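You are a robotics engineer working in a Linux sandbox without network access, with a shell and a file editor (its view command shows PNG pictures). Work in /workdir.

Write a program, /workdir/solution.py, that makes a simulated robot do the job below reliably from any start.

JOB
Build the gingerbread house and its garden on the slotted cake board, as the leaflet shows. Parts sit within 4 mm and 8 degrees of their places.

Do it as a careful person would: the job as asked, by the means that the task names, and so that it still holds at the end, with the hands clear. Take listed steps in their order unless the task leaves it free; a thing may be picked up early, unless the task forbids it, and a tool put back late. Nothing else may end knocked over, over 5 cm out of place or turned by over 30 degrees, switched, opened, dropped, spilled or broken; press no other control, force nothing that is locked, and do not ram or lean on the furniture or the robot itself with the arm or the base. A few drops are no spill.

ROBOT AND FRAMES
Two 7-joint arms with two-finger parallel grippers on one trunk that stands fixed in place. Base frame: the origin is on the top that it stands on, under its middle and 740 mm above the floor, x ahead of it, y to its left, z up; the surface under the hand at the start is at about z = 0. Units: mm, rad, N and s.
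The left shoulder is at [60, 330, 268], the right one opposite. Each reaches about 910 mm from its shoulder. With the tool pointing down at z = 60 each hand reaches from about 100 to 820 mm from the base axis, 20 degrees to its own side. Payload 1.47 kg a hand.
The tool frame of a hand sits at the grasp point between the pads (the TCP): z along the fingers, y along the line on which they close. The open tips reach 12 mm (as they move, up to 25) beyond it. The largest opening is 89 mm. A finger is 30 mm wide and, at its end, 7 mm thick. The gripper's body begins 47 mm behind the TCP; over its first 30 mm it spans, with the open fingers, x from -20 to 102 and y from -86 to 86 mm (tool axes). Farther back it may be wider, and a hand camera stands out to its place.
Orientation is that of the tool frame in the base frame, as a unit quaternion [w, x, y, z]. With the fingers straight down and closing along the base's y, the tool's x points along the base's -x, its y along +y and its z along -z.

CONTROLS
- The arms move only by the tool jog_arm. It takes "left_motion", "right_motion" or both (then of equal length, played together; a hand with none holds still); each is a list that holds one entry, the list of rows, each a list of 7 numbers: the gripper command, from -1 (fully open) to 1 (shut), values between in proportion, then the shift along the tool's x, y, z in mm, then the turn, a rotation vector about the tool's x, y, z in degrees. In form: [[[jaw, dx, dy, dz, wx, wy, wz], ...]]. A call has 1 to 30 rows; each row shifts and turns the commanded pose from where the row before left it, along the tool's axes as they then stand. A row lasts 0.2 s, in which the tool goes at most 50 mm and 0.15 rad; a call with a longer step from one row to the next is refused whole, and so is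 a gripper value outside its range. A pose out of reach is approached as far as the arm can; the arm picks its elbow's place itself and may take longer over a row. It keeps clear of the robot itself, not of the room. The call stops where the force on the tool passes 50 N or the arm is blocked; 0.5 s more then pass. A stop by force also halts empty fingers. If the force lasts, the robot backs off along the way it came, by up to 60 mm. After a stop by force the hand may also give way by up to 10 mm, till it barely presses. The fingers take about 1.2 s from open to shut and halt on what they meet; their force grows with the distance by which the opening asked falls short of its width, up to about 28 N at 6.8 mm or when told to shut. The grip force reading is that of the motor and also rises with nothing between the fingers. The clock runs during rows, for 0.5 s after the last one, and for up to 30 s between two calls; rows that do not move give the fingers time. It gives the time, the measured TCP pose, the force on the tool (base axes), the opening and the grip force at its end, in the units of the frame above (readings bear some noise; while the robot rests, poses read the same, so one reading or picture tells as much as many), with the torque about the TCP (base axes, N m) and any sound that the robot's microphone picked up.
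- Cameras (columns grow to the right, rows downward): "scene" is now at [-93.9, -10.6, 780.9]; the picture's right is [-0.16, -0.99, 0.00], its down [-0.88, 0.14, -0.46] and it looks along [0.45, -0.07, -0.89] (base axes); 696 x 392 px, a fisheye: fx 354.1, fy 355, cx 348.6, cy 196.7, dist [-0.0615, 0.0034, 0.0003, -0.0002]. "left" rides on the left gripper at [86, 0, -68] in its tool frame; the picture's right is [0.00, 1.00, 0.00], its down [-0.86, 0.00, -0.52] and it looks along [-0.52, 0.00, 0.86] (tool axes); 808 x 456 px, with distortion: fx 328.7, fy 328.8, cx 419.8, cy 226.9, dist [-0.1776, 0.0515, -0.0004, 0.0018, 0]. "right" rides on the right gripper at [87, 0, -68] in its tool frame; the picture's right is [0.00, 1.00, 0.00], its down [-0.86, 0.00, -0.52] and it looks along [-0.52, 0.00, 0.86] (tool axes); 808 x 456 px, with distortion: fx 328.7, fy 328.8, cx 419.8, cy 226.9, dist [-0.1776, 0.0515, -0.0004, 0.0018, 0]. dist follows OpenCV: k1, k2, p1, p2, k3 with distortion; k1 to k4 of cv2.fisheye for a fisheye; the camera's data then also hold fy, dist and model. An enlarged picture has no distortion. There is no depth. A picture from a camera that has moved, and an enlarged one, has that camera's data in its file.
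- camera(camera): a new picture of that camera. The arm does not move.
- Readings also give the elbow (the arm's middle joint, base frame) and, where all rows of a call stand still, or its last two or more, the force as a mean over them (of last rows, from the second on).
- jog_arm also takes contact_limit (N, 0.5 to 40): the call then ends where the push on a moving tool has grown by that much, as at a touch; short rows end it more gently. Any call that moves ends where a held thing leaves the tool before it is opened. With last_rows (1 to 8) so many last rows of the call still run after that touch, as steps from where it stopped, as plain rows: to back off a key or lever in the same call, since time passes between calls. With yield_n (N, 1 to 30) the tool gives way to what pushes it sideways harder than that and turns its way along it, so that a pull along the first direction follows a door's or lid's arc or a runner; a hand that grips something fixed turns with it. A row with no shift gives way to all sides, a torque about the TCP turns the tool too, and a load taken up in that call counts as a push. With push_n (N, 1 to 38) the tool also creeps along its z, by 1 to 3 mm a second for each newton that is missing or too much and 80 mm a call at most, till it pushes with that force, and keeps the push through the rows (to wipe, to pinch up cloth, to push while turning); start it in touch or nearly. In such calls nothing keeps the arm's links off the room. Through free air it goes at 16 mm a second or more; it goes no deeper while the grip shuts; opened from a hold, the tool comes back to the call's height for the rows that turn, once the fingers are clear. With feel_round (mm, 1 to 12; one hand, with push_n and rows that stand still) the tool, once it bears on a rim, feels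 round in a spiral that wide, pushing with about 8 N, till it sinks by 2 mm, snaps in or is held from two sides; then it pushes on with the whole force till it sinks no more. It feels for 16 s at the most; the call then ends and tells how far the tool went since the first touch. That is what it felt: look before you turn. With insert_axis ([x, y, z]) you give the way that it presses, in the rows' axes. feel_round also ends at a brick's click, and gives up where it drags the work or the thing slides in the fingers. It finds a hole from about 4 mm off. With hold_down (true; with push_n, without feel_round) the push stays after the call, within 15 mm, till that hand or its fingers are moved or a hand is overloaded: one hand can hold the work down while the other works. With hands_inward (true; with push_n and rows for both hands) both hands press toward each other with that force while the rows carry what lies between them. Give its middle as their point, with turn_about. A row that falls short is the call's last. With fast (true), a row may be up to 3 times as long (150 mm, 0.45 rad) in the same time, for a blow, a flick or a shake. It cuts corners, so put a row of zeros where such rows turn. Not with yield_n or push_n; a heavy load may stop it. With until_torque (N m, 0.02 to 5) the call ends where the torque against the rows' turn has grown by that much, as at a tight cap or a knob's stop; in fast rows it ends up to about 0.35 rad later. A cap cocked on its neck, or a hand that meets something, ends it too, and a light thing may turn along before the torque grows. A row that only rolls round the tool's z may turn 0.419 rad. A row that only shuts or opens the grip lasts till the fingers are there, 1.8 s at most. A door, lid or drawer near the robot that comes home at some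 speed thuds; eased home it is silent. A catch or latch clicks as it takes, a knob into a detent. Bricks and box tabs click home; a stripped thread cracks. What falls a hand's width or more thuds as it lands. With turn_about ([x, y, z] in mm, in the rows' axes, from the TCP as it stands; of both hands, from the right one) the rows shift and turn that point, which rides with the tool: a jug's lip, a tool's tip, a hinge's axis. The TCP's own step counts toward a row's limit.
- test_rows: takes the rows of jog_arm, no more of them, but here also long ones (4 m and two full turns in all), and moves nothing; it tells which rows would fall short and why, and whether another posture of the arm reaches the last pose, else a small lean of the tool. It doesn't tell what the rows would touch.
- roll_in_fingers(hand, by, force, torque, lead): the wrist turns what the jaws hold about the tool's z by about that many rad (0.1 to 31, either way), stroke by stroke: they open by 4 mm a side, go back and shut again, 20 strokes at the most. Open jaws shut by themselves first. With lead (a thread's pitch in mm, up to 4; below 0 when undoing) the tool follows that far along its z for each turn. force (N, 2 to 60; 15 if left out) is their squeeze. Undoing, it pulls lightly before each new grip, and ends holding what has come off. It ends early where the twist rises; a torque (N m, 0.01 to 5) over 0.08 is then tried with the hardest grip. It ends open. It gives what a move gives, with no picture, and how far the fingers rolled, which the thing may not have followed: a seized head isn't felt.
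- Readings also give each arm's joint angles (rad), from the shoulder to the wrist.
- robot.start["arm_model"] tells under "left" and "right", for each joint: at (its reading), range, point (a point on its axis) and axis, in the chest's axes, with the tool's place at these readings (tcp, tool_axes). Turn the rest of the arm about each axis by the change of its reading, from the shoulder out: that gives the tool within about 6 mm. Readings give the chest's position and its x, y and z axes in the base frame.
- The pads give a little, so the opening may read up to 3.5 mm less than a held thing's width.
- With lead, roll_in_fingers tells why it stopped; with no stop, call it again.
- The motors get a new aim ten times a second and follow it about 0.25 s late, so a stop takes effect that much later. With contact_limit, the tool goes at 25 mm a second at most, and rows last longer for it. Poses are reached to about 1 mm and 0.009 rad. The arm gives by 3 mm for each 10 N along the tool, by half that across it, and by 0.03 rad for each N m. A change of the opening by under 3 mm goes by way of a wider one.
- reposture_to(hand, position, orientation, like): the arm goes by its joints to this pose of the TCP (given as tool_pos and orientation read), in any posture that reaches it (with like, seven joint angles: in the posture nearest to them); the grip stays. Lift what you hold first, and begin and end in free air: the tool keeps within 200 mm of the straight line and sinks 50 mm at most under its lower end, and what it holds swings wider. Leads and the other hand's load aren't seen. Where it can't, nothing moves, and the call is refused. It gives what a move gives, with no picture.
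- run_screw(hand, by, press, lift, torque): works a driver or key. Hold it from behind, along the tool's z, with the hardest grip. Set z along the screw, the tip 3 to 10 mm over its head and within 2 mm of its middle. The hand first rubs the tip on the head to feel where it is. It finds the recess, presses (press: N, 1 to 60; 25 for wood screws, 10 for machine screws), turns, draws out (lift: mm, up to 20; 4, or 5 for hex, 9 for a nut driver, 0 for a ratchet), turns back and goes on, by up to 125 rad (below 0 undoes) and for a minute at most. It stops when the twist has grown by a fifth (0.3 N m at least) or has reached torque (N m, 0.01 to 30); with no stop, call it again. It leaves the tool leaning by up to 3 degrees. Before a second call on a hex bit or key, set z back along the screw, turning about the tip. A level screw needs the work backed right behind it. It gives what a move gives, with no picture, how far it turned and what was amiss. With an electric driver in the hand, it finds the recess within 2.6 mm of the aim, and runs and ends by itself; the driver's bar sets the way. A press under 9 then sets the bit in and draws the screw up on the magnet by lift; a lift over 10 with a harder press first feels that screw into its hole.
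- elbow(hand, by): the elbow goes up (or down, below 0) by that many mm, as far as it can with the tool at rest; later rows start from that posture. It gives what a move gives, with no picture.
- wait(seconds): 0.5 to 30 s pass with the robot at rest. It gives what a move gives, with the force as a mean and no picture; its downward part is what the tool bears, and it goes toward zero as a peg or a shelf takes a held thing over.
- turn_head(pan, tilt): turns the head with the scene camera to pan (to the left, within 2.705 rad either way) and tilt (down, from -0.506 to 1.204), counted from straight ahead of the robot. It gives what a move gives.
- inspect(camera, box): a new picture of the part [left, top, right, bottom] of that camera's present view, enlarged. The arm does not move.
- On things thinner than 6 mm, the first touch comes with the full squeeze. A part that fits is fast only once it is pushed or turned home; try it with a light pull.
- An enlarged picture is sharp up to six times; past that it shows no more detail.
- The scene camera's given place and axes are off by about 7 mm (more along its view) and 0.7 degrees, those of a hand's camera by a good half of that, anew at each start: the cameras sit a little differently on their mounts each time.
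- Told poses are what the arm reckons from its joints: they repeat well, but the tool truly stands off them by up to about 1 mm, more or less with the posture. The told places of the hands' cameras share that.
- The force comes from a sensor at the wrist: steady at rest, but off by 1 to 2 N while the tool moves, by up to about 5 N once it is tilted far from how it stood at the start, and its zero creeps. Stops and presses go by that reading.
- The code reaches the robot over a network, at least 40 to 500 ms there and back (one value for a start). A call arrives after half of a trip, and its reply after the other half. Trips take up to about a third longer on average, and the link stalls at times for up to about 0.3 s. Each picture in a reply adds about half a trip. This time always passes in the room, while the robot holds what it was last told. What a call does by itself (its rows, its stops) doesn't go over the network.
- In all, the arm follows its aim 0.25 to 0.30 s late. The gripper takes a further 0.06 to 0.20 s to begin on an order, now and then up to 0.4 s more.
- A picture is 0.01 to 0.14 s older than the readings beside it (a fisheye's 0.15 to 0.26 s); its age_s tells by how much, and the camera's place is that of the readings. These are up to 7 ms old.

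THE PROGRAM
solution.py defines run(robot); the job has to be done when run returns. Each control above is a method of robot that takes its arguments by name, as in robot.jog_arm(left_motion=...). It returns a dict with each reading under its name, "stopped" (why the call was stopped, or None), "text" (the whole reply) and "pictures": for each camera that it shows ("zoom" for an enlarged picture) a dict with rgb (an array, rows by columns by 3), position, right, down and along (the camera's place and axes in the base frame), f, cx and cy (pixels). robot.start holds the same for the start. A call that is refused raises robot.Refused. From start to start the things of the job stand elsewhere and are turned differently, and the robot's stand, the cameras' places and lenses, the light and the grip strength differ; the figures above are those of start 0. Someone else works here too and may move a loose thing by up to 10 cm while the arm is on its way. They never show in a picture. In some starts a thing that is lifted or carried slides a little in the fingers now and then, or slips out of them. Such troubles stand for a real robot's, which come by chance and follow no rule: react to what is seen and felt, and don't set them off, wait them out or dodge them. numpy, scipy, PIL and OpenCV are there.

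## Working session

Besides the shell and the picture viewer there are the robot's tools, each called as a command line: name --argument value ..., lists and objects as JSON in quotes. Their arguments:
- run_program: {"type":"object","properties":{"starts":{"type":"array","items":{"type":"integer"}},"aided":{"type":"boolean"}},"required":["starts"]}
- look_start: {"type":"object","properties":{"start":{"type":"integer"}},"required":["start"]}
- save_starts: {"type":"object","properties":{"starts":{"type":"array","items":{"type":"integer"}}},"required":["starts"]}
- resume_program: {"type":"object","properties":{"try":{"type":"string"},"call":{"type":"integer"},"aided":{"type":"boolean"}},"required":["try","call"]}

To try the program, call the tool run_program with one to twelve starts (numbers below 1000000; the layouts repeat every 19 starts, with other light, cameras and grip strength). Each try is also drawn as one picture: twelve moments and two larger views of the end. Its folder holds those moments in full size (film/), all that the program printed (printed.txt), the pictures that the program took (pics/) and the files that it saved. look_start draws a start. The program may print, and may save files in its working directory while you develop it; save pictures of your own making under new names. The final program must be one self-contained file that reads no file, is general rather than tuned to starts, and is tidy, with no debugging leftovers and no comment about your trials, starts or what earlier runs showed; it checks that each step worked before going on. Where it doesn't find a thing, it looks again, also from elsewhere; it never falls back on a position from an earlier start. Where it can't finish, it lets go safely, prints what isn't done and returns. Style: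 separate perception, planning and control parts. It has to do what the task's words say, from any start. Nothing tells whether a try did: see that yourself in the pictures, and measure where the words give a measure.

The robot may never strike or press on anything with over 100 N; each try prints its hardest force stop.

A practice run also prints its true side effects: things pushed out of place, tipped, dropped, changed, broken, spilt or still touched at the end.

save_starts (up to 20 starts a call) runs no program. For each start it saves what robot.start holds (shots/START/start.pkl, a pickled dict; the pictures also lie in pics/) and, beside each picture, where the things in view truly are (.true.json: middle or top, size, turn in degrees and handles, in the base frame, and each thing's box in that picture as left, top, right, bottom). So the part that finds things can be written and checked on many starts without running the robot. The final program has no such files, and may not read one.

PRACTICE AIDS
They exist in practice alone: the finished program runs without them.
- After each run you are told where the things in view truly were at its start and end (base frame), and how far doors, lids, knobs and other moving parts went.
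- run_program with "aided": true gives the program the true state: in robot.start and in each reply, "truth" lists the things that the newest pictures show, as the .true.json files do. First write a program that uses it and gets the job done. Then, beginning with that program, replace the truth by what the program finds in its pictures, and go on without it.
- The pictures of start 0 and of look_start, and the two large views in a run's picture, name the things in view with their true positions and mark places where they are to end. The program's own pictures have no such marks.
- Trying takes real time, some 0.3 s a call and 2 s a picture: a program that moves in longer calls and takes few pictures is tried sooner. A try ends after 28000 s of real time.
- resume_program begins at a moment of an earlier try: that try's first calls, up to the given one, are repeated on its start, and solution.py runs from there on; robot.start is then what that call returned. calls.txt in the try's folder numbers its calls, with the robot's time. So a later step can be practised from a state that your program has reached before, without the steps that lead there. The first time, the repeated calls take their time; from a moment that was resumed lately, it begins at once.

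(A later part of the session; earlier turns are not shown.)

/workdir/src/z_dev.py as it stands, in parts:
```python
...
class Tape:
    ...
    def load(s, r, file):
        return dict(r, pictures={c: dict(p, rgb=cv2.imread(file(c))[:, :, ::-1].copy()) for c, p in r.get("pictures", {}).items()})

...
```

```bash
cd /workdir && cat src/g_build.py
```

```text
# ============================================================================
# Control: the work, step by step
# ============================================================================

TOUCH, FIRM = 3.0, 7.0  # contact limits: on the way to a seat, and inside its slot
SEATED = 3.7  # a part that is no higher than this over its seat drops home when it is let go
NUDGES = (0, 0, 0.7, -0.7, 1.2, -1.2)  # across the slot, try after try
ATTEMPTS = 5
AROUND = [(0, 0)] + [point[:2] for point in circle(7, 0, 6)]  # where a close look searches for a part
GLANCES = ((420, 40, 0), (500, 200, 0), (500, -150, 0))  # where the head looks for the board
STANDS = ((20, 220), (20, 220), (-50, 300), (50, 170))  # where the hands look down, from the board's middle


class Trouble(Exception):
    """Something did not go as planned."""


class Builder:
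    def __init__(self, robot):
        readings = dict(robot.start)
        self.arms = {side: Arm(robot, side, readings) for side in SIGNS}
        self.eyes = Eyes(robot, self.arms)
        self.scene = Scene()

    # ---- getting about ----

    def other(self, arm):
        return self.arms["left" if arm.side == "right" else "right"]

    def travel(self, arm, goal):
        stopped = arm.move(*route(self.scene, arm.aim, goal, arm.side, max(arm.asked, 20), arm.load))
        note("travel", arm.side, goal[:3, 3], lean_and_yaw(goal, arm.side)[1], "miss", arm.miss, apart(arm.tool, goal)[1],  # DEV
             "stretch", stretch(goal, arm.side), "elbow", arm.readings[arm.side + "_elbow"], stopped)  # DEV
        if stopped or apart(arm.tool, goal)[0] > 6:
            raise Trouble(f"the {arm.side} arm did not get through ({stopped})")

    def watch(self, arm, target, distance=420):
        """Brings an idle arm to its side of the board, with its camera on a target."""
        goal = viewpoint(target, distance, 270 * SIGNS[arm.side], 45)
        arm.asked = FULL_OPENING
        if apart(arm.aim, goal)[0] > 40:
            self.travel(arm, goal)

    def make_room(self, arm, part, seat):
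        """Has the other arm watch a seat from beyond all the places that this one has to pass."""
        farthest = min((T[1, 3] for T in (arm.aim, part.pose, seat)), key=lambda y: y * SIGNS[arm.side])
        self.watch(self.other(arm), (seat[0, 3], farthest, 50), 560 if part.name == "roof panel" else 420)

    def innermost_first(self):
        return sorted(self.arms.values(), key=lambda arm: (arm.aim - self.scene.board.pose)[1, 3] * SIGNS[arm.side])

    # ---- looking ----

    def overlook(self, turn):
        """Views from high over both sides of the table, from another stand at each turn, and the head's."""
        centre, (x, y) = self.scene.board.pose[:3, 3], STANDS[turn % len(STANDS)]
        for arm in self.innermost_first():
            arm.asked = FULL_OPENING
            self.travel(arm, viewpoint(centre + (x, y * SIGNS[arm.side], 0), 430, 180 * SIGNS[arm.side], 78))
        views = {side: self.eyes.look(side) for side in SIGNS}
        return {**views, "scene": self.eyes.zoom("scene", centre + (-60, 250, 0), 1000)}

    def find_table_top(self):
        """Finds the board and the leaflet roughly, with the head."""
        for ahead in GLANCES:
            self.eyes.face(ahead)
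            head = self.eyes.look("scene")
            board = find_board(head)
            if board is not None:
                self.scene.board.pose = board
                self.scene.locate_leaflet(head)
                return head
            for arm in self.innermost_first():
                self.watch(arm, ahead[:1] + (0, 50), 520)
        raise Trouble("the board was not found")

    def survey(self, turn):
        """Finds the things on the table and calibrates the cameras."""
        scene, eyes = self.scene, self.eyes
        head = self.find_table_top()
        centre = scene.board.pose[:3, 3]
        for arm in self.arms.values():
            arm.unwind()
        overviews = self.overlook(turn)
        views = [overviews[side] for side in SIGNS] + [eyes.zoom(camera, centre, 440) for camera in overviews]
        for side, arm in self.arms.items():
            self.watch(self.other(arm), centre)
            self.travel(arm, viewpoint(centre + (10, 0, 0), 260, 95 * SIGNS[side], 62))
            views += [eyes.look(side), eyes.zoom(self.other(arm).side, centre, 420)]
        if not eyes.calibrate(views, scene):
            raise Trouble("the board was not seen well")
        for view in (head, overviews["scene"]):
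            eyes.correct(view)
        scene.locate_leaflet(head)
        for side in SIGNS:
            scene.locate_tray(side, [overviews[side], overviews["scene"]])
        for kind in GUMDROPS:
            scene.locate_gumdrop(kind, list(overviews.values()))
        checkpoint(self, "survey", [*overviews.values(), head] + views)  # DEV
        if len(scene.trays) < len(SIGNS):
            raise Trouble("a tray was not found")
        if scene.leaflet is None and turn == 0:
            raise Trouble("the leaflet was not found")

    def take_stock(self, step, turn):
        """Looks over the table again for the part of a step."""
        scene, part = self.scene, part_for(self.scene, step)
        overviews = self.overlook(turn)
        views = list(overviews.values())
        if not scene.locate_board(views):
            raise Trouble("the board was not found")
        for side in SIGNS:
            scene.locate_tray(side, [overviews[side], overviews["scene"]])
        if step.kind in GUMDROPS:
            found = scene.locate_gumdrop(step.kind, views)
            checkpoint(self, "stock " + step.kind, views)  # DEV
        else:
            side = "left" if part.middle[1] > scene.board.middle[1] else "right"
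            views = [self.eyes.zoom(camera, part.middle, 520) for camera in (side, "scene")]
            before = part.pose  # DEV
            found = scene.locate_part(part, views)
            report(self, "stock", part, before, views)  # DEV
        if not found:
            raise Trouble("it was not found")

    def spot(self, arm, part, shifts, spread, least):
        """Fits a part that is about to be taken in the hand's own view, starting from some shifts of it."""
        views = [self.eyes.look(arm.side)]
        before = part.pose
        quality = self.scene.best_fit(part, views, [before @ flat(*shift) for shift in shifts], spread)
        report(self, "pre", part, before, views)  # DEV
        if quality < least:
            part.pose = before
            raise Trouble("it is not where it was")

    def look_round(self, arm, part):
        """Views of a part from three sides, set right by the board, and the tool's pose as they have it."""
        views = [self.eyes.look(arm.side)]
        views += [self.eyes.zoom(camera, part.middle, 340) for camera in ("scene", self.other(arm).side)]
        on_camera = inverse(views[0].pose) @ arm.tool
        fits = self.scene.register(views)
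        if fits < SEEN and self.scene.board.covers(part.middle):
            self.scene.locate_board([self.eyes.look("scene"), self.eyes.look(self.other(arm).side)])
        note("fits", fits, "drift", twist_of(inverse(arm.tool) @ views[0].pose @ on_camera), "w", arm.opening, arm.squeeze)  # DEV
        return views, views[0].pose @ on_camera

    def measure(self, arm):
        """Finds the held part, which may have slid down in the fingers. Gives its pose on the tool as that is told."""
        part = arm.load
        views, tool = self.look_round(arm, part)
        held = tool @ arm.in_hand
        spread = (1, 0.8, 4, 0.6, 5, 5 if part.name == "roof panel" else 0.6)
        guesses = [held @ flat(z=-slide) for slide in (0, 9, 18)]
        quality = self.scene.best_fit(part, views, guesses, spread, (6, 3, 1.5, 1.2), inverse(arm.in_hand) @ flat(z=12))
        report(self, "held", part, held, views)  # DEV
        if quality < SEEN or not arm.holds:
            raise Trouble("it was not seen in the hand")
        arm.in_hand = inverse(tool) @ part.pose
        return inverse(arm.tool) @ part.pose

    def check(self, arm, part, anchor, on_anchor):
        """Makes sure that a part is at its seat."""
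        part.pose = anchor.pose @ on_anchor
        views, _ = self.look_round(arm, part)
        part.pose = seat = anchor.pose @ on_anchor
        spread = (0.5, 0.5, 1.5, 12, 12, 0.1) if part.name in GUMDROPS else (2, 2, 2, 2, 2, 3)
        quality = self.scene.refit(part, views, spread, (4, 2, 1.2, 1.2))
        report(self, "placed", part, seat, views)  # DEV
        if quality < SEEN or np.linalg.norm(part.middle - part.at(seat).middle) > 3.3 or apart(part.pose, seat)[1] > 5.2:
            raise Trouble("it does not sit in its place")

    # ---- handling ----

    def approach(self, part, step, seat):
        """Plans a step, brings the hand over the part and looks at it from there."""
        spread = (3, 3, 0.3, 0.1, 0.1, 0.1) if step.kind in GUMDROPS else (2, 2, 0.3, 1, 0.3, 2)
        for _ in range(3):
            plan = plan_step(self.scene, part, step, seat)
            if plan is None:
                raise Trouble("it is out of reach")
            note("plan", plan.side, "grip", twist_of(plan.grip @ POINTING_DOWN), "open", plan.opening, "cost", plan.cost)  # DEV
            arm = self.arms[plan.side]
            part.pose = expected = part.pose @ plan.pick_turn
            self.make_room(arm, part, seat)
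            arm.asked = plan.opening
            self.travel(arm, part.pose @ flat(z=overlap(part) + 35) @ plan.grip)
            arm.lift_elbow()
            self.make_room(arm, part, seat)
            self.spot(arm, part, AROUND, spread, 0.45)
            if apart(expected, part.pose)[0] < 3.5:
                break
        return plan

    def pick(self, arm, part, plan, least):
        """Takes the part and lifts it a little."""
        goal = part.pose @ plan.grip
        arm.move(part.pose @ flat(z=overlap(part) + 8) @ plan.grip)
        stopped = arm.move(goal, step=5, contact_limit=TOUCH)
        note("down", stopped and "STOPPED", arm.tool[:3, 3] - goal[:3, 3], arm.force)  # DEV
        if stopped and apart(arm.tool, goal)[0] > 3:
            raise Trouble("the fingers met something")
        self.spot(arm, part, AROUND[:1], (1.5, 1.5, 0.3, 0.1, 0.1, 0.1), least)
        if not arm.grip(HOLDS[part.name]):
            raise Trouble("the fingers closed on nothing")
        x, _, z = (plan.grip @ inverse(arm.tool) @ part.pose)[:3, 3]
        arm.load, arm.in_hand = part, inverse(plan.grip) @ flat(x, 0, z)
        if arm.move(moved(arm.aim, 12 * part.pose[:3, 2]), step=4) or not arm.holds:
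            raise Trouble("it did not come along")

    def hover(self, arm, step, anchor, on_anchor):
        """Brings the held part over a seat on another body and measures it there."""
        for _ in range(3):
            seat = anchor.pose @ on_anchor
            goal = way_in(step, seat)[0] @ inverse(arm.in_hand)
            if max(apart(arm.aim, goal)) > 8:
                self.travel(arm, goal)
            on_tool = self.measure(arm)
            if apart(seat, anchor.pose @ on_anchor)[0] < 8:
                return on_tool
        raise Trouble("its seat does not keep still")

    def lower(self, arm, step, anchor, on_anchor):
        """Lowers the held part into a seat on another body; where it sticks, it is drawn out for another try."""
        part = arm.load
        for nudge in NUDGES:
            on_tool = self.hover(arm, step, anchor, on_anchor)
            seat = anchor.pose @ on_anchor
            way = [T @ inverse(on_tool) for T in way_in(step, seat @ flat(y=nudge))]
            stopped = arm.follow(arm.path(way[:1], 4, 3) + way[1:], contact_limit=TOUCH)
            note("lower", stopped and "STOPPED", arm.tool[:3, 3] - way[-1][:3, 3], arm.force, "w", arm.opening)  # DEV
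            if arm.holds and 3 < (arm.tool @ on_tool - seat)[2, 3] < step.entry - 1:
                stopped = arm.move(raised(arm.aim, way[-1][2, 3] - arm.aim[2, 3]), step=1.5, contact_limit=FIRM)
                note("push", stopped and "STOPPED", arm.tool[:3, 3] - way[-1][:3, 3], arm.force, "w", arm.opening)  # DEV
            if not arm.holds:
                raise Trouble("it slipped out")
            if (arm.tool @ on_tool - seat)[2, 3] < SEATED:
                self.measure(arm)
                if (part.box() - part.at(seat).box())[:, 2].max() < SEATED + 1.3:
                    return
            arm.follow([T for T in way[::-1] if T[2, 3] > arm.aim[2, 3] - 0.1][::2] + way[:1])
        raise Trouble("it does not go into its seat")

    def put_back(self, arm, step, home):
        """Returns the held part to where it stood, or at least sets it down."""
        try:
            self.lower(arm, step, arm.load.at(home), np.eye(4))
        except Trouble:
            if arm.holds:
                arm.move(raised(arm.aim, -arm.load.box()[:, 2].min()), step=5, contact_limit=TOUCH)

    def let_go(self, arm, part):
        """Opens the fingers a little and draws them off a part."""
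        arm.load = None
        arm.open_to(max(arm.asked, HOLDS[part.name].width + RELEASE_GAP))
        clear = moved(arm.aim, part.pose[:3, 2] * (overlap(part) + 5))
        arm.follow(arm.path([clear], 10) + [raised(clear, 30)])

    def build(self, step, turn):
        """One attempt at a step. All but the first begin with a new look over the table."""
        if turn or part_for(self.scene, step) is None:
            self.take_stock(step, turn)
        part = part_for(self.scene, step)
        anchor, on_anchor = seat_of(self.scene, step)
        plan = self.approach(part, step, anchor.pose @ on_anchor)
        arm, home, on_anchor = self.arms[plan.side], part.pose, on_anchor @ plan.seat_turn
        try:
            self.pick(arm, part, plan, SEEN if turn else 0.45)
            self.lower(arm, step, anchor, on_anchor)
        except Trouble:
            checkpoint(self, "trouble%d" % STEPS_DONE(self), [self.eyes.look(c) for c in ("left", "right", "scene")])  # DEV
            if arm.holds:
                self.put_back(arm, step, home)
            raise
        finally:
            self.let_go(arm, part)
        self.check(arm, part, anchor, on_anchor)

    def stand_clear(self):
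        for arm in self.innermost_first():
            with contextlib.suppress(Trouble):
                self.watch(arm, self.scene.board.middle, 520)


def persist(action, *arguments):
    """Repeats an action, which is told the number of its turn, till it goes through."""
    for turn in range(ATTEMPTS - 1):
        try:  # DEV
            return action(*arguments, turn)  # DEV
        except Trouble as trouble:  # DEV
            note("RETRY", trouble, loud=True)  # DEV
            continue  # DEV
        with contextlib.suppress(Trouble):
            return action(*arguments, turn)
    return action(*arguments, ATTEMPTS - 1)


def run(robot):
    builder = Builder(robot)
    to_do = list(STEPS)
    try:
        persist(builder.survey)
        while to_do:
            note("=====", to_do[0].kind, builder.arms["left"].readings["time"])  # DEV
            persist(builder.build, to_do[0])
            to_do.pop(0)
        print("The house and its garden are built.")
    except Trouble as trouble:
        print(f"Stopped at the {to_do[0].kind}: {trouble}. Not done: {', '.join(step.kind for step in to_do)}.")
    builder.stand_clear()
```

```bash
cd /workdir && cat src/c_edges.py
```

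```text
# ============================================================================
# Perception: pictures, and models fitted to the edges in them
# ============================================================================

TRACKED_PAINTS = ("white", "brown", "red", "sugar", "tray", "green", "yellow", "purple")
EDGE_WEIGHT = 0.15  # neighbouring edge points share their errors


def camera_pose(picture):
    axes = np.array([picture["right"], picture["down"], picture["along"]], float).T
    return pose(picture["position"], Rotation.from_matrix(axes).as_rotvec(degrees=True))


class View:
    """A picture without distortion and the pose of its camera (right, down, along)."""

    def __init__(self, picture, camera=None):
        self.camera = camera
        self.arms = []
        self.told = camera_pose(picture)
        self.pose = self.told.copy()
        self.f, self.centre = float(picture["f"]), np.array([picture["cx"], picture["cy"]], float)
        rgb = np.ascontiguousarray(picture["rgb"], np.uint8)
        self.valid = np.ones(rgb.shape[:2], bool)
        if picture.get("dist") is not None:
            rgb = self._straighten(rgb, picture)
        self.raw = rgb
        self.size = np.array(rgb.shape[1::-1])
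        self.balance(np.ones(3))

    def balance(self, cast):
        self.rgb = cv2.GaussianBlur(self.raw.astype(np.float32), (3, 3), 0.6) / np.asarray(cast, np.float32)

    def _straighten(self, rgb, picture):
        lens = np.array([[self.f, 0, self.centre[0]], [0, picture.get("fy", self.f), self.centre[1]], [0, 0, 1]])
        margin = np.array([70, 30])
        self.centre = self.centre + margin
        ideal = np.array([[self.f, 0, self.centre[0]], [0, self.f, self.centre[1]], [0, 0, 1]])
        size = tuple(int(n) for n in np.array(rgb.shape[1::-1]) + 2 * margin)
        model = cv2.fisheye if picture.get("model") == "fisheye" else cv2
        u, v = model.initUndistortRectifyMap(lens, np.array(picture["dist"], float), np.eye(3), ideal, size,
                                             cv2.CV_32FC1)
        self.valid = (u > 1) & (v > 1) & (u < rgb.shape[1] - 2) & (v < rgb.shape[0] - 2)
        return cv2.remap(rgb, u, v, cv2.INTER_CUBIC)

    def pixels(self, local):
        """Pixels of points that are given in the camera's axes."""
        return self.f * local[..., :2] / np.maximum(local[..., 2:], 1.0) + self.centre

    def project(self, points):
        return self.pixels(apply(inverse(self.pose), points))

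    def scale(self, point):
        """Pixels per mm at a point."""
        return self.f / max(apply(inverse(self.pose), point)[2], 60.0)

    def rays(self, pixels):
        pixels = np.asarray(pixels, float)
        local = np.concatenate([(pixels - self.centre) / self.f, np.ones(pixels.shape[:-1] + (1,))], -1)
        return unit(local @ self.pose[:3, :3].T)

    def on_level(self, pixels, z):
        """Where the rays through pixels meet the level z."""
        rays, eye = self.rays(pixels), self.pose[:3, 3]
        return eye + rays * (z - eye[2]) / np.minimum(rays[..., 2:], -1e-3)

    def lookup(self, image, pixels, outside=0):
        """Values of an image of this view's size at the nearest pixels."""
        u, v = np.moveaxis(np.rint(pixels).astype(int), -1, 0)
        inside = (u >= 0) & (v >= 0) & (u < self.size[0]) & (v < self.size[1])
        return np.where(inside, image[np.clip(v, 0, self.size[1] - 1), np.clip(u, 0, self.size[0] - 1)], outside)

    def colours(self, pixels):
        where = [pixels[..., 1], pixels[..., 0]]
        return np.stack([map_coordinates(self.rgb[..., k], where, order=1, mode="nearest") for k in range(3)], -1)


def ramp(value, low, high):
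    return np.clip((value - low) / (high - low), 0, 1)


def likeness(rgb, paint):
    """How much colours look like a paint, from 0 to 1."""
    r, g, b = np.moveaxis(np.log(np.maximum(rgb, 0) + 6), -1, 0)
    if paint == "blue":
        return ramp(b - r, 0.15, 0.4)
    if paint == "white":
        return ramp(b - r, 0.38, 0.1) * ramp(b - r, -0.5, -0.3) * ramp(g, 3.8, 4.3)
    if paint == "brown":
        return ramp(r - g - 0.1 * (g - b), 0.25, 0.39) * ramp(r - g, 1.2, 0.9) * ramp(g - b, 0.1, 0.3)
    if paint == "red":
        return ramp(r - g, 0.8, 1.15) * ramp(r - b, 0.2, 0.5)
    if paint == "green":
        return ramp(g - r, 0.15, 0.5) * ramp(g - b, 0.1, 0.4)
    if paint == "yellow":
        return ramp(g - b - 1.6 * (r - g), 0.15, 0.45) * ramp(r - g - 0.04 * (g - b), 0.33, 0.22) * ramp(r - g, -0.2, -0.05)
    if paint == "purple":
        return ramp(b - g, 0.25, 0.6) * ramp(r - g, 0.1, 0.35)
    if paint == "paper":
        return ramp(np.abs(r - b), 0.5, 0.3) * ramp(g, 4.5, 4.9)
    if paint == "sugar":
        return np.maximum(ramp(g, 4.95, 5.25) * ramp(r - b, 0.45, 0.3), ramp(r - g, 0.2, 0.4) * ramp(g - b, 0.3, 0.15))
    if paint == "tray":
        return ramp(np.abs(r - b), 0.4, 0.2) * ramp(g, 5.4, 5.15)
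    raise ValueError(paint)


def clipped(polygon, near=8.0):
    """The part of a polygon, in camera axes, that lies ahead of the lens."""
    out = []
    for a, b in zip(polygon, np.roll(polygon, -1, 0)):
        if a[2] >= near:
            out.append(a)
        if (a[2] >= near) != (b[2] >= near):
            out.append(a + (b - a) * (near - a[2]) / (b[2] - a[2]))
    return np.array(out)


class Drawing:
    """What a view should show of some bodies: the solid and its depth at each pixel."""

    def __init__(self, view, bodies):
        self.view = view
        bodies = bodies + [arm.at(view.pose @ arm.pose) for arm in view.arms]
        self.solids = [(None, None)] + [(body, solid) for body in bodies for solid in body.solids]
        self.index = np.zeros(view.size[::-1], np.int16)
        self.nearness = np.zeros(view.size[::-1], np.float32)
        self.paints = np.array(["table"] + [solid.paint for _, solid in self.solids[1:]])
        to_camera = inverse(view.pose)
        for number, (body, solid) in enumerate(self.solids[1:], 1):
            self._draw(number, solid, to_camera @ body.pose)

    def _draw(self, number, solid, T):
        view, corners = self.view, apply(T, solid.vertices)
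        pixels, ahead = view.pixels(corners), corners[:, 2] > 8
        if not ahead.any() or ahead.all() and ((pixels.max(0) < 0).any() or (pixels.min(0) > view.size).any()):
            return
        normals = solid.normals @ T[:3, :3].T
        offsets = solid.offsets + normals @ T[:3, 3]
        for k in np.flatnonzero(offsets < -1e-3):
            face = solid.faces[k]
            if not ahead[face].any():
                continue
            outline = pixels[face] if ahead[face].all() else view.pixels(clipped(corners[face]))
            low = np.maximum(np.floor(outline.min(0)), 0).astype(int)
            high = np.minimum(np.ceil(outline.max(0)) + 1, view.size).astype(int)
            if (high <= low).any():
                continue
            mask = np.zeros((high - low)[::-1], np.uint8)
            cv2.fillPoly(mask, [np.rint((outline - low) * 16).astype(np.int32)], 1, shift=4)
            a, b, c = (normals[k] / offsets[k]).tolist()
            x, y = (np.arange(low[i], high[i], dtype=np.float32) - float(view.centre[i]) for i in (0, 1))
            nearness = np.minimum(a / view.f * x + (b / view.f * y + c)[:, None], 1 / max(corners[face, 2].min(), 8))
            window = np.s_[low[1]:high[1], low[0]:high[0]]
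            front = (mask > 0) & (nearness > self.nearness[window])
            self.nearness[window][front] = nearness[front]
            self.index[window][front] = number

    def painted(self):
        return self.paints[self.index]

    def mask(self, body=None, paint=None):
        chosen = [b is not None and (body is None or b is body) and paint in (None, s.paint) for b, s in self.solids]
        return np.array(chosen)[self.index]

    def outline(self, body):
        """Per solid: visible outline points (body's axes), their pixels and outward normals."""
        view = self.view
        T = inverse(view.pose) @ body.pose
        eye = inverse(T)[:3, 3]
        for number, (owner, solid) in enumerate(self.solids):
            if owner is not body or solid.paint not in TRACKED_PAINTS:
                continue
            sight = solid.points - eye
            rim = (sight * solid.side_a).sum(1) * (sight * solid.side_b).sum(1) < 0
            rim &= np.abs((unit(sight) * solid.tangents).sum(1)) < 0.97
            a, b = solid.side_a[rim], solid.side_b[rim]
            outward = unit(np.cross(sight[rim], solid.tangents[rim]))
            outward *= np.sign((outward * (a + b)).sum(1, keepdims=True))
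            points = solid.points[rim] + solid.rounding * (outward - (a + b) / (1 + (a * b).sum(1, keepdims=True)))
            local = apply(T, points)
            pixels, normals = view.pixels(local), unit((outward @ T[:3, :3].T)[:, :2])
            gap = (2.0 + 0.4 * solid.rounding * view.f / np.maximum(local[:, 2:], 8)) * normals
            inner, outer = pixels - 1.2 * normals, pixels + gap
            seen = (local[:, 2] > 10) & (view.lookup(self.index, inner) == number)
            seen &= self.paints[view.lookup(self.index, outer)] != solid.paint
            for side, slack in ((inner, 12), (outer, 3)):
                seen &= view.lookup(self.nearness, side) * (local[:, 2] - slack) < 1
                seen &= view.lookup(view.valid, side) > 0
            for shift in (-4, 4):
                seen &= self.paints[view.lookup(self.index, pixels + shift * normals)] != "black"
            if seen.any():
                yield solid, points[seen], pixels[seen], normals[seen]


class Edges:
    """Outline points of a body, matched to where their paint ends in a view within reach mm."""

    def __init__(self, drawing, body, reach):
        self.view, self.body = drawing.view, body
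        scale = self.view.scale(body.middle)
        self.noise = np.hypot(0.4, 0.2 * scale)
        self.expected = 0
        found = [(np.zeros((0, 3)), np.zeros((0, 2)), np.zeros((0, 2)))]
        for solid, points, pixels, normals in drawing.outline(body):
            offsets, good = self._search(solid.paint, pixels, normals, max(2.0, reach * scale))
            self.expected += len(points)
            found.append((points[good], (pixels + offsets[:, None] * normals)[good], normals[good]))
        self.points, self.pixels, self.normals = (np.vstack(column) for column in zip(*found))

    def _search(self, paint, pixels, normals, reach):
        half = 5
        steps = np.arange(-int(2 * reach) - half, int(2 * reach) + half + 1) / 2
        places = pixels[:, None] + steps[:, None] * normals[:, None]
        profile = self.view.colours(places)
        like = likeness(profile, paint)
        count = len(steps) - 2 * half
        drop = (like[:, 1:count + 1] + like[:, 2:count + 2] - like[:, -count - 1:-1] - like[:, -count:]) / 2
        change = np.linalg.norm(profile[:, half - 1:-half - 1] - profile[:, half + 1:1 - half], axis=2)
        merit = drop + 0.5 * change / (change + 20) - 0.25 * np.abs(steps[half:-half]) / reach
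        best, rows = merit.argmax(1), np.arange(len(pixels))
        window = profile[rows[:, None], best[:, None] + np.arange(2 * half + 1)]
        contrast = window[:, 1:3].mean(1) - window[:, -3:-1].mean(1)
        slope = np.maximum(-(np.diff(window, axis=1) * contrast[:, None]).sum(2), 0) ** 2 + 1e-9
        fine = (slope * (np.arange(2 * half) - half + 0.5) / 2).sum(1) / slope.sum(1)
        good = (drop[rows, best] > 0.35) & (self.view.lookup(self.view.valid, places[rows, best + 2 * half]) > 0)
        return steps[half + best] + fine, good

    def misses(self):
        """How far the model's points now lie from their edges, in units of the noise."""
        pixels = self.view.pixels(apply(inverse(self.view.pose) @ self.body.pose, self.points))
        return ((pixels - self.pixels) * self.normals).sum(1) / self.noise


def agreement(edges):
    """The share of the expected outline that was found where the model has it; a third if none can be seen."""
    return (2 + sum((np.abs(e.misses()) < 2.5).sum() for e in edges)) / (6 + sum(e.expected for e in edges))


def adjust(place, spread, edges, x, tolerance):
    """Finds the parameters for place(), which sets poses, that lay outlines on their matched edges.

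    Each parameter is held toward zero by its expected spread.
    """
    def misses(z):
        place(z * spread)
        return np.concatenate([e.misses() for e in edges])

    z = x / spread
    now = misses(z)
    slopes = np.array([misses(z + step) - now for step in 1e-3 * np.eye(len(z))]).T / 1e-3
    for allowed in np.geomspace(max(1.5, tolerance), 1.5, 6):
        weighted = slopes * (EDGE_WEIGHT / (1 + (now / allowed) ** 2))[:, None]
        z = z - np.linalg.solve(weighted.T @ slopes + np.eye(len(z)), weighted.T @ now + z)
        now = misses(z)
    return z * spread


def match_edges(views, targets, scenery, reach):
    bodies = targets + [body for body in scenery if body not in targets]
    return [Edges(drawing, body, reach) for drawing in (Drawing(view, bodies) for view in views) for body in targets]


def fit(place, spread, views, targets, scenery, reaches, x=None):
    """Matches edges and adjusts in turn, within ever shorter reach. Gives the last matches."""
    spread = np.asarray(spread, float)
    x = np.zeros(len(spread)) if x is None else np.asarray(x, float)
    for reach in reaches:
        place(x)
        edges = match_edges(views, targets, scenery, reach)
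        x = adjust(place, spread, edges, x, 2 * reach)
    return edges
```

```bash
cd /workdir && cat src/d_find.py src/z_dev.py build.py
```

```text
# ============================================================================
# Perception: finding things
# ============================================================================

MAP_STEP = 3.0
SEEN = 0.3  # a thing counts as seen if this share of its outline is found
BOARD_BLUE = np.array([124.0, 175.0, 214.0])


def level_grid(z, centre, size):
    """Points over a patch of the level z; rows run along x."""
    x, y = (c + np.arange(-s / 2, s / 2, MAP_STEP) for c, s in zip(centre, size))
    return np.stack(np.meshgrid(x, y, [z], indexing="ij"), -1)[:, :, 0]


def match_pattern(view, grid, score, pattern, radius, yaws):
    """The pose at which pattern(x, y) best fits score(colours) over a grid, and how well, up to 1."""
    pixels, n = view.project(grid), int(radius / MAP_STEP)
    field = np.pad((2 * score(view.colours(pixels)) - 1) * view.lookup(view.valid, pixels), n).astype(np.float32)
    x, y = np.meshgrid(*[np.arange(-n, n + 1) * MAP_STEP] * 2, indexing="ij")
    best = None, -1.0
    for yaw in yaws:
        c, s = np.cos(np.radians(yaw)), np.sin(np.radians(yaw))
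        template = pattern(c * x + s * y, c * y - s * x).astype(np.float32)
        scores = cv2.matchTemplate(field, template, cv2.TM_CCORR) / np.abs(template).sum()
        i, j = np.unravel_index(scores.argmax(), scores.shape)
        if scores[i, j] > best[1]:
            best = flat(*grid[i, j, :2], 0, yaw), scores[i, j]
    return best


def plate_pattern(x, y, length, width, border, weight=1.0):
    """1 on a rectangle, -weight on a border around it."""
    beyond = np.maximum(np.abs(x) - length / 2, np.abs(y) - width / 2)
    return np.where(beyond < 0, 1.0, np.where(beyond < border, -weight, 0.0))


def find_board(view):
    """The board's rough pose, or None."""
    def pattern(x, y):
        return plate_pattern(x, y, 230, 280, 15) * np.where((np.abs(x + 50) < 54) & (np.abs(y) < 60), -1, 1)

    found, score = match_pattern(view, level_grid(BOARD_TOP, (520, 0), (760, 1000)), lambda rgb: likeness(rgb, "blue"),
                                 pattern, 205, np.arange(-45, 46, 3))
    return found if score > 0.45 else None


def find_tray(view, near):
    """The rough pose of a tray near a place, or None."""
    found, score = match_pattern(view, level_grid(8, near[:2], (600, 540)),
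                                 lambda rgb: np.maximum(likeness(rgb, "tray"), likeness(rgb, "brown")),
                                 lambda x, y: plate_pattern(x, y, 300, 240, 14, 3), 215, np.arange(-30, 31, 2))
    return found if score > 0.35 else None


def find_leaflet(view, near):
    """The pose of the leaflet's stand near a place, from behind, or None."""
    found, score = match_pattern(view, level_grid(4, near[:2], (480, 900)), lambda rgb: likeness(rgb, "paper"),
                                 lambda x, y: plate_pattern(x, y, 185, 424, 20, 2) * (x < 60), 260,
                                 np.arange(-24, 25, 1.5))
    return found if score > 0.5 else None


def find_gumdrop(kind, views, scenery):
    """Where the views agree on a gumdrop's blob of colour (x, y), or None."""
    grid = level_grid(13, (460, 0), (720, 1500))
    radius = np.hypot(*np.meshgrid(*[np.arange(-9, 10) * MAP_STEP] * 2))
    disc, ring = radius < 7, np.abs(radius - 24) < 3
    blob = disc / disc.sum() - 1.5 * ring / ring.sum()
    votes, seen = np.zeros(grid.shape[:2]), np.zeros(grid.shape[:2])
    for view in views:
        taken = np.isin(Drawing(view, scenery).painted(), ("brown", "red", "paper", "black", "shell"))
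        pixels = view.project(grid)
        free = view.lookup(view.valid & (cv2.dilate(taken.astype(np.uint8), np.ones((3, 3))) == 0), pixels)
        votes += np.maximum(cv2.filter2D(likeness(view.colours(pixels), GUMDROPS[kind]) * free * 1.0, -1, blob), 0)
        seen += free
    score = votes / (1 + 0.4 * cv2.blur(seen, (5, 5)))
    best = np.unravel_index(score.argmax(), score.shape)
    note("gumdrop", kind, grid[best][:2], score[best], seen[best])  # DEV
    return grid[best][:2] if score[best] > 0.3 else None


def find_part(part, views, scenery, places):
    """The poses, the best first, at which a part that rests on one of some places covers unexplained paint."""
    paint, points = part.solids[0].paint, part.solids[0].points
    points = 0.8 * points[::len(points) // 40] + 0.2 * points.mean(0)
    yaws = np.arange(0, 180, 6)
    scores = np.zeros((len(yaws), len(places)))
    for view in views:
        painted = cv2.morphologyEx(likeness(view.rgb, paint), cv2.MORPH_CLOSE, np.ones((3, 3)))
        unknown = np.isin(Drawing(view, scenery).painted(), ("brown", "white", "paper", "black", "shell"))
        evidence = np.where(view.valid & ~unknown, 2 * painted - 1, 0)
        for k, yaw in enumerate(yaws):
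            scores[k] += view.lookup(evidence, view.project(places[:, None] + apply(flat(yaw=yaw), points))).mean(1)
    found = []
    for _ in range(3):
        k, i = np.unravel_index(scores.argmax(), scores.shape)
        found.append(flat(*places[i], yaws[k]))
        note("candidate", places[i], yaws[k], scores[k, i])  # DEV
        scores[np.ix_(np.abs(wrap(yaws - yaws[k], 180)) < 15, np.linalg.norm(places - places[i], axis=1) < 10)] = -np.inf
    return found


def colour_cast(view, board):
    """A camera's gains, from the blue of the board."""
    blue = cv2.erode(Drawing(view, [board]).mask(paint="blue").astype(np.uint8), np.ones((7, 7))) & view.valid
    gains = np.median(view.raw[blue > 0], 0) / BOARD_BLUE if blue.sum() > 50 else np.ones(3)
    return gains / gains[1]


def shift_bodies(bodies, pivot, axes=range(6)):
    """place() for fit(): moves bodies together by the chosen twist components about a pivot."""
    held = [inverse(pivot) @ body.pose for body in bodies]

    def place(x):
        twist = np.zeros(6)
        twist[list(axes)] = x
        for body, relative in zip(bodies, held):
            body.pose = pivot @ pose(twist[:3], twist[3:]) @ relative
    return place


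def shift_view(view):
    """place() for fit(): moves a view's camera."""
    rest = view.pose.copy()

    def place(x):
        view.pose = rest @ pose(x[:3], x[3:])
    return place


def spreads(mm, degrees):
    return [mm] * 3 + [degrees] * 3


class Part(Body):
    """A part of the kit. Its name is its kind; step is set once it is taken for one."""

    def __init__(self, kind, at):
        super().__init__(SHAPES[kind], at, kind)
        self.step = None


class Scene:
    """What is known of the things on the table."""

    def __init__(self):
        self.board = Body(board_shape())
        self.leaflet = None
        self.trays = {}
        self.parts = []

    def bodies(self, but=None):
        known = [self.board, self.leaflet, *self.trays.values(), *self.parts]
        return [body for body in known if body is not None and body is not but]

    def ground(self, places):
        """The heights of what things at some places would stand on."""
        heights = np.zeros(np.shape(places)[:-1])
        for body, top in [(self.board, BOARD_TOP)] + [(tray, TRAY_TOP) for tray in self.trays.values()]:
            heights[body.covers(places)] = top
        return heights

    def group(self, base):
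        """The board or a tray, with the parts on it."""
        return [base] + [part for part in self.parts if base.covers(part.middle)]

    def register(self, views):
        """Follows the board if it has slid, then sets the views' cameras right by it. Gives how well it fits."""
        known = self.board.pose
        place = shift_bodies(self.group(self.board), known, (0, 1, 5))
        quality = agreement(fit(place, (3, 3, 1), views, [self.board], self.bodies(), (5, 2.5)))
        slid = apart(known, self.board.pose)
        if quality < SEEN or slid[0] < 2 and slid[1] < 0.7:
            place(np.zeros(3))
        else:  # DEV
            note("BOARD SLID", twist_of(inverse(known) @ self.board.pose))  # DEV
        if quality >= SEEN:
            for view in views:
                fit(shift_view(view), spreads(0.8, 0.12), [view], [self.board], self.bodies(), (2.5, 1.2))
        return quality

    def register_afresh(self, view):
        """The same for a camera that may be far off. Gives the board's edges in it, or None."""
        rough = find_board(view)
        if rough is None:
            return None
        seen = self.board.at(rough)
        fit(shift_bodies([seen], rough, (0, 1, 5)), (10, 10, 4), [view], [seen], [], (6, 3))
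        view.pose = self.board.pose @ inverse(seen.pose) @ view.pose
        edges = fit(shift_view(view), spreads(4, 0.5), [view], [self.board], [], (3, 1.5, 1.2))
        return edges if agreement(edges) > 0.35 else None

    def settle(self, group, rough, views):
        """Moves a group so that its first body is at a rough pose, and fits it there. Gives whether it fits."""
        if rough is None:
            return False
        known = group[0].pose
        shift_bodies(group, known)(twist_of(inverse(known) @ rough))
        edges = fit(shift_bodies(group, rough, (0, 1, 5)), (10, 10, 4), views, group, self.bodies(), (8, 4, 2, 1.5))
        note("settle", group[0].pose[:2, 3], yaw_of(group[0].pose), agreement(edges), "from", known[:2, 3])  # DEV
        if agreement(edges) < SEEN:
            shift_bodies(group, group[0].pose)(twist_of(inverse(group[0].pose) @ known))
        return agreement(edges) >= SEEN

    def locate_board(self, views):
        """Finds the board again, wherever it has got to."""
        return self.register(views) >= SEEN or any(self.settle(self.group(self.board), find_board(view), views)
                                                   for view in views)

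    def locate_leaflet(self, view):
        found = find_leaflet(view, self.board.middle - (270, 0, 0))
        note("leaflet", found is not None and (found[:2, 3], yaw_of(found)))  # DEV
        if found is not None:
            self.leaflet = Body(leaflet_shape(), found)

    def locate_tray(self, side, views):
        """Finds a tray, with its parts."""
        if side in self.trays:
            group = self.group(self.trays[side])
        else:
            group = [Body(tray_shape(side))] + [Part(kind, place_on_tray(kind, x, y))
                                                for kind, x, y, _ in TRAY_CONTENTS[side]]
        near = apply(self.board.pose, (0, 300 * SIGNS[side], 0))
        if any(self.settle(group, find_tray(view, near), views) for view in views) and side not in self.trays:
            self.trays[side] = group[0]
            self.parts += group[1:]

    def locate_gumdrop(self, kind, views):
        self.parts = [part for part in self.parts if part.name != kind]
        xy = find_gumdrop(kind, views, self.bodies())
        if xy is not None:
            self.parts.append(Part(kind, flat(*xy, self.ground((*xy, 0)))))
            self.refit(self.parts[-1], views, (5, 5, 0.1, 0.1, 0.1, 0.1), (5, 2.5))
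        return xy is not None

    def locate_part(self, part, views):
        """Finds a part again: where it was, or around there. Gives whether it is seen."""
        places = level_grid(0, part.middle[:2], (280, 280)).reshape(-1, 3)
        places[:, 2] = self.ground(places) - part.low[2]
        guesses = [part.pose] + find_part(part, views, self.bodies(part), places)
        return self.best_fit(part, views, guesses, (4, 4, 3, 3, 2, 5), (6, 3, 1.5, 1.2)) > 0.45

    def refit(self, part, views, spread, reaches=(4, 2, 1.2), pivot=np.eye(4)):
        """Fits a part's pose, from where it is thought to be, about a pivot on it. Gives how well it fits."""
        edges = fit(shift_bodies([part], part.pose @ pivot), spread, views, [part], self.bodies(), reaches)
        self.last = edges  # DEV
        return agreement(edges)

    def best_fit(self, part, views, guesses, *how):
        """Fits a part from one guess after another till one is good; a later one has to be clearly better."""
        best, best_pose = 0.0, guesses[0]
        for part.pose in guesses:
            quality = self.refit(part, views, *how)
            note("  guess", quality, part.middle, yaw_of(part.pose))  # DEV
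            if quality > max(best + 0.08, 0.25):
                best, best_pose = quality, part.pose
                last = self.last  # DEV
            if best > 0.75:
                break
        part.pose = best_pose
        if best: self.last = last  # DEV
        return best


class Eyes:
    """The three cameras, with what has been learnt of their mounts and colours."""

    def __init__(self, robot, arms):
        self.robot, self.arms = robot, arms
        self.lenses = dict(robot.start["pictures"])
        self.riding = {side: inverse(arm.tool) @ camera_pose(self.lenses[side]) for side, arm in arms.items()}
        self.mounts = {camera: np.eye(4) for camera in self.lenses}
        self.casts = {camera: np.ones(3) for camera in self.lenses}

    def correct(self, view):
        view.pose = view.told @ self.mounts[view.camera]
        view.balance(self.casts[view.camera])

    def view(self, picture, camera):
        view = View(picture, camera)
        self.correct(view)
        view.arms = [body.at(inverse(view.pose) @ body.pose) for body in map(Arm.body, self.arms.values())]
        view.number, view.call = self.robot.shots, len(self.robot.tape) - 1  # DEV
        return view

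    def look(self, camera):
        self.lenses[camera] = self.robot.camera(camera=camera)["pictures"][camera]
        return self.view(self.lenses[camera], camera)

    def zoom(self, camera, centre, width):
        """An enlarged view that spans width mm around a place."""
        lens = self.lenses[camera]
        told = self.arms[camera].tool @ self.riding[camera] if camera in self.arms else camera_pose(lens)
        local = apply(inverse(told @ self.mounts[camera]), centre)
        model = cv2.fisheye if lens.get("model") == "fisheye" else cv2
        matrix = np.array([[lens["f"], 0, lens["cx"]], [0, lens["f"], lens["cy"]], [0, 0, 1]], float)
        middle = model.projectPoints(local.reshape(1, 1, 3), np.zeros(3), np.zeros(3), matrix,
                                     np.array(lens["dist"], float))[0].ravel()
        size = np.array(lens["rgb"].shape[1::-1]) - 1.0
        half = size / 2 * min(lens["f"] * width / np.linalg.norm(local) / size[0], 1)
        middle = np.clip(middle, half, size - half)
        box = [int(round(n)) for n in (*(middle - half), *(middle + half))]
        return self.view(self.robot.inspect(camera=camera, box=box)["pictures"]["zoom"], camera)

    def face(self, point):
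        """Turns the head to a place."""
        way = np.asarray(point) - self.lenses["scene"]["position"]
        tilt = np.arctan2(-way[2], np.hypot(*way[:2]))
        self.robot.turn_head(pan=float(np.arctan2(way[1], way[0])), tilt=float(min(tilt, 1.2)))

    def calibrate(self, views, scene):
        """Finds the board's pose and the cameras' mounts together. Gives whether every camera saw the board."""
        matches = [edges[0] for edges in map(scene.register_afresh, views) if edges]
        usable, cameras, rough = [edges.view for edges in matches], list(self.mounts), scene.board.pose
        if any(sum(view.camera == camera for view in usable) < (2 if camera in self.arms else 1) for camera in cameras):
            return False
        for camera in cameras:
            self.casts[camera] = np.median([colour_cast(view, scene.board)
                                            for view in usable if view.camera == camera], 0)

        def place(x):
            scene.board.pose = rough @ flat(x[0], x[1], 0, x[2])
            twists = [pose(*twist) for twist in x[3:].reshape(-1, 2, 3)]
            self.mounts.update(zip(cameras, twists))
            for view, slack in zip(usable, twists[len(cameras):]):
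                view.pose = view.told @ self.mounts[view.camera] @ slack

        spread = np.concatenate([(30, 30, 6)] + [spreads(4, 0.5) if c in self.arms else spreads(8, 0.8) for c in cameras]
                                + [spreads(0.5, 0.08)] * len(usable))
        x = adjust(place, spread, matches, np.zeros(len(spread)), 100)
        for view in views:
            self.correct(view)
        edges = fit(place, spread, usable, [scene.board], [], (1.5, 1.2), x)
        note("board", scene.board.pose[:2, 3], yaw_of(scene.board.pose), np.array([agreement([e]) for e in edges]))  # DEV
        note("mounts", *[twist_of(m) for m in self.mounts.values()], *self.casts.values())  # DEV
        return agreement(edges) > 0.4


# ---- development only ----
import pickle, time as _time, traceback, os, glob, json
np.set_printoptions(precision=2, suppress=True, linewidth=250)
LOG = []
TAPE = None
REPLAY = None


def note(*a, loud=False):
    s = " ".join(f"{x:.2f}" if isinstance(x, (float, np.floating)) else str(x) for x in a)
    LOG.append(s)
    if loud or REPLAY is True: print(s)


def STEPS_DONE(b): return sum(p.step is not None for p in b.scene.parts)


def slim(v):
    return dict(number=v.number, camera=v.camera, pose=v.pose.copy(), call=v.call)


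SNAPS = []


def checkpoint(b, tag, views):
    sc = b.scene
    SNAPS.append(dict(tag=tag, line=len(LOG), calls=len(TAPE.tape), board=sc.board.pose.copy(), leaflet=sc.leaflet.pose.copy(), trays={k: t.pose.copy() for k, t in sc.trays.items()},
                      parts=[(p.name, p.pose.copy()) for p in sc.parts], views=[slim(v) for v in views], casts=dict(b.eyes.casts)))


def report(b, tag, part, before, views):
    t = ""
    same = [x for x in TAPE.truth.values() for x in x if x["name"].endswith(part.name)]
    if same:
        x = min(same, key=lambda x: np.linalg.norm(np.array(x["centre"]) - part.middle))
        t = f"truth-est {np.round(np.array(x['centre']) - part.middle, 1)} yaw {wrap(x['yaw'] - yaw_of(part.pose), 90):.1f} tilt {x['tilt']}"
    note(f"{tag}#{len(SNAPS)}", twist_of(inverse(before) @ part.pose), "agree", [(round(float(agreement([e])), 2), e.expected) for e in b.scene.last], t)
    checkpoint(b, tag + " " + part.name, views)


class Tape:
    def __init__(s, robot, old=None, upto=0):
        s.robot, s.tape, s.shots, s.truth, s.old, s.upto = robot, [], 0, {}, old, upto
        if old:
            s.oldtape = pickle.load(open(old + "/tape.pkl", "rb"))["tape"]
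            s.files = [f for f in sorted(glob.glob(old + "/pics/*.png"), key=lambda f: int(os.path.basename(f).split("_")[0])) if "/000_" not in f]
            s.start = s.load(s.oldtape[0][2], lambda c: old + f"/pics/000_{c}.png")
            s.Refused = getattr(robot, "Refused", ValueError)
        else:
            s.start, s.Refused = robot.start, robot.Refused
        s.keep("start", {}, s.start)

    def load(s, r, file):
        return dict(r, pictures={c: dict(p, rgb=cv2.imread(file(c))[:, :, ::-1].copy()) for c, p in r.get("pictures", {}).items()})

    def keep(s, name, kw, r):
        s.tape.append((name, kw, dict({k: v for k, v in r.items() if k != "pictures"}, pictures={c: {k: v for k, v in p.items() if k != "rgb"} for c, p in r.get("pictures", {}).items()})))
        if r.get("pictures") and r.get("truth") is not None:
            s.truth = {k: v for k, v in s.truth.items() if k > len(s.tape) - 3}
            s.truth[len(s.tape)] = r["truth"]
        for l in r.get("text", "").split("\n"):
            if "heard" in l: note("HEARD", l, "call", len(s.tape) - 1)

    def __getattr__(s, name):
        def call(**kw):
            if s.old and len(s.tape) <= s.upto:
                if len(s.tape) >= len(s.oldtape): raise SystemExit("tape ended")
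                n, _, r = s.oldtape[len(s.tape)]
                if n != name: raise SystemExit(f"tape differs at {len(s.tape)}: {n} vs {name}")
                r = s.load(r, lambda c: s.files[s.shots])
            else:
                r = getattr(s.robot, name)(**kw)
            s.shots += len(r.get("pictures", {}))
            s.keep(name, kw, r)
            return r
        return call


_run = run


def run(robot, old=None, upto=0):
    global TAPE
    TAPE = Tape(robot, old or RESUME[0], upto or RESUME[1])
    t = _time.process_time()
    try:
        _run(TAPE)
    except Exception:
        note(traceback.format_exc()[-900:], loud=True)
    finally:
        note("cpu", _time.process_time() - t, "calls", len(TAPE.tape), "shots", TAPE.shots)
        if robot is not None:
            open("log.txt", "w").write("\n".join(LOG) + "\n")
            pickle.dump(dict(tape=TAPE.tape, snaps=SNAPS), open("tape.pkl", "wb"))


RESUME = (None, 0)
import glob,sys
final='final' in sys.argv
out=''
for f in sorted(glob.glob('/workdir/src/*.py')):
    if final and 'z_dev' in f: continue
    out+=''.join(l for l in open(f) if not(final and l.rstrip().endswith('# DEV')))
for a in sys.argv[1:]:
    if '=' in a: out+=a+'\n'
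open('/workdir/solution.py','w').write(out)
compile(out,'solution','exec')
```

```bash
cd /workdir && cat > t13.py <<'EOF'
import pickle, numpy as np
np.set_printoptions(precision=2, suppress=True, linewidth=200)
t = pickle.load(open('runs/026_start205/tape.pkl','rb'))['tape']
s = t[0][2]
for side in ('left','right'):
    m = s['arm_model'][side]
    print(type(m), m.keys() if hasattr(m,'keys') else None)
    print(m)
print([k for k in s.keys()])
EOF
python3 t13.py; ls runs | tail -30; ls shots | head -50
```

```text
<class 'dict'> dict_keys(['at', 'range', 'point', 'axis', 'slides', 'tcp', 'tool_axes'])
{'at': [1.40377, -0.4098, -0.98698, 2.17032, -0.35954, 1.22819, -2.55848], 'range': [[-3.05433, 3.05433], [-2.02458, 2.05949], [-3.05433, 3.05433], [-0.05236, 3.15905], [-3.05433, 3.05433], [-1.65806, 3.10669], [-3.05433, 3.05433]], 'point': [[60.0, 330.0, 0.0], [60.0, 330.0, 0.0], [40.6, 445.1, 268.8], [88.2, 426.2, 280.3], [392.8, 258.0, 233.5], [392.8, 258.0, 233.5], [456.2, 216.1, 136.4]], 'axis': [[0.0, 0.0, -1.0], [0.9861, 0.1663, 0.0], [0.0663, -0.3929, -0.9172], [0.4163, 0.8463, -0.3325], [-0.7861, 0.5188, 0.3362], [0.5505, 0.8349, -0.0012], [0.0008, 0.0009, 1.0]], 'slides': [False, False, False, False, False, False, False], 'tcp': [456.1, 215.9, -13.4], 'tool_axes': [[-1.0, -0.0002, 0.0008], [-0.0002, 1.0, -0.0009], [-0.0008, -0.0009, -1.0]]}
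<class 'dict'> dict_keys(['at', 'range', 'point', 'axis', 'slides', 'tcp', 'tool_axes'])
{'at': [1.16745, -0.20769, -0.6531, 2.12459, -0.13456, 1.18543, -2.56476], 'range': [[-3.05433, 3.05433], [-2.02458, 2.05949], [-3.05433, 3.05433], [-0.05236, 3.15905], [-3.05433, 3.05433], [-1.65806, 3.10669], [-3.05433, 3.05433]], 'point': [[60.0, -330.0, 0.0], [60.0, -330.0, 0.0], [36.3, -385.6, 286.7], [81.6, -360.6, 295.3], [377.8, -180.8, 237.9], [377.8, -180.8, 237.9], [441.5, -139.3, 141.0]], 'axis': [[0.0, 0.0, 1.0], [-0.9197, 0.3926, 0.0], [-0.0809, -0.1896, 0.9785], [-0.497, 0.8587, 0.1253], [0.7774, 0.5047, -0.3754], [-0.5442, 0.8389, 0.001], [0.0, 0.0011, -1.0]], 'slides': [False, False, False, False, False, False, False], 'tcp': [441.5, -139.1, -8.8], 'tool_axes': [[-1.0, 0.0014, 0.0], [0.0014, 1.0, 0.0011], [0.0, 0.0011, -1.0]]}
['stopped', 'text', 'time', 'left_tool_pos', 'left_orientation', 'left_contact_force', 'left_moment', 'left_width', 'left_grip_force', 'left_joint angles', 'left_elbow', 'right_tool_pos', 'right_orientation', 'right_contact_force', 'right_moment', 'right_width', 'right_grip_force', 'right_joint angles', 'right_elbow', 'chest position', 'chest axes', 'head pan, tilt', 'truth', 'arm_model', 'pictures']
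019_start6
019_start7
019_start9
020_start0
021_start0
022_start1
022_start10
022_start6
022_start8
023_start100
023_start106
023_start107
023_start108
023_start109
023_start110
023_start112
023_start113
024_start10
025_start10
025_start113
026_start108
026_start112
026_start201
026_start202
026_start203
026_start204
026_start205
026_start206
026_start207
026_start208
0
1
10
11
12
13
14
15
16
17
18
2
3
4
5
6
7
8
9
```

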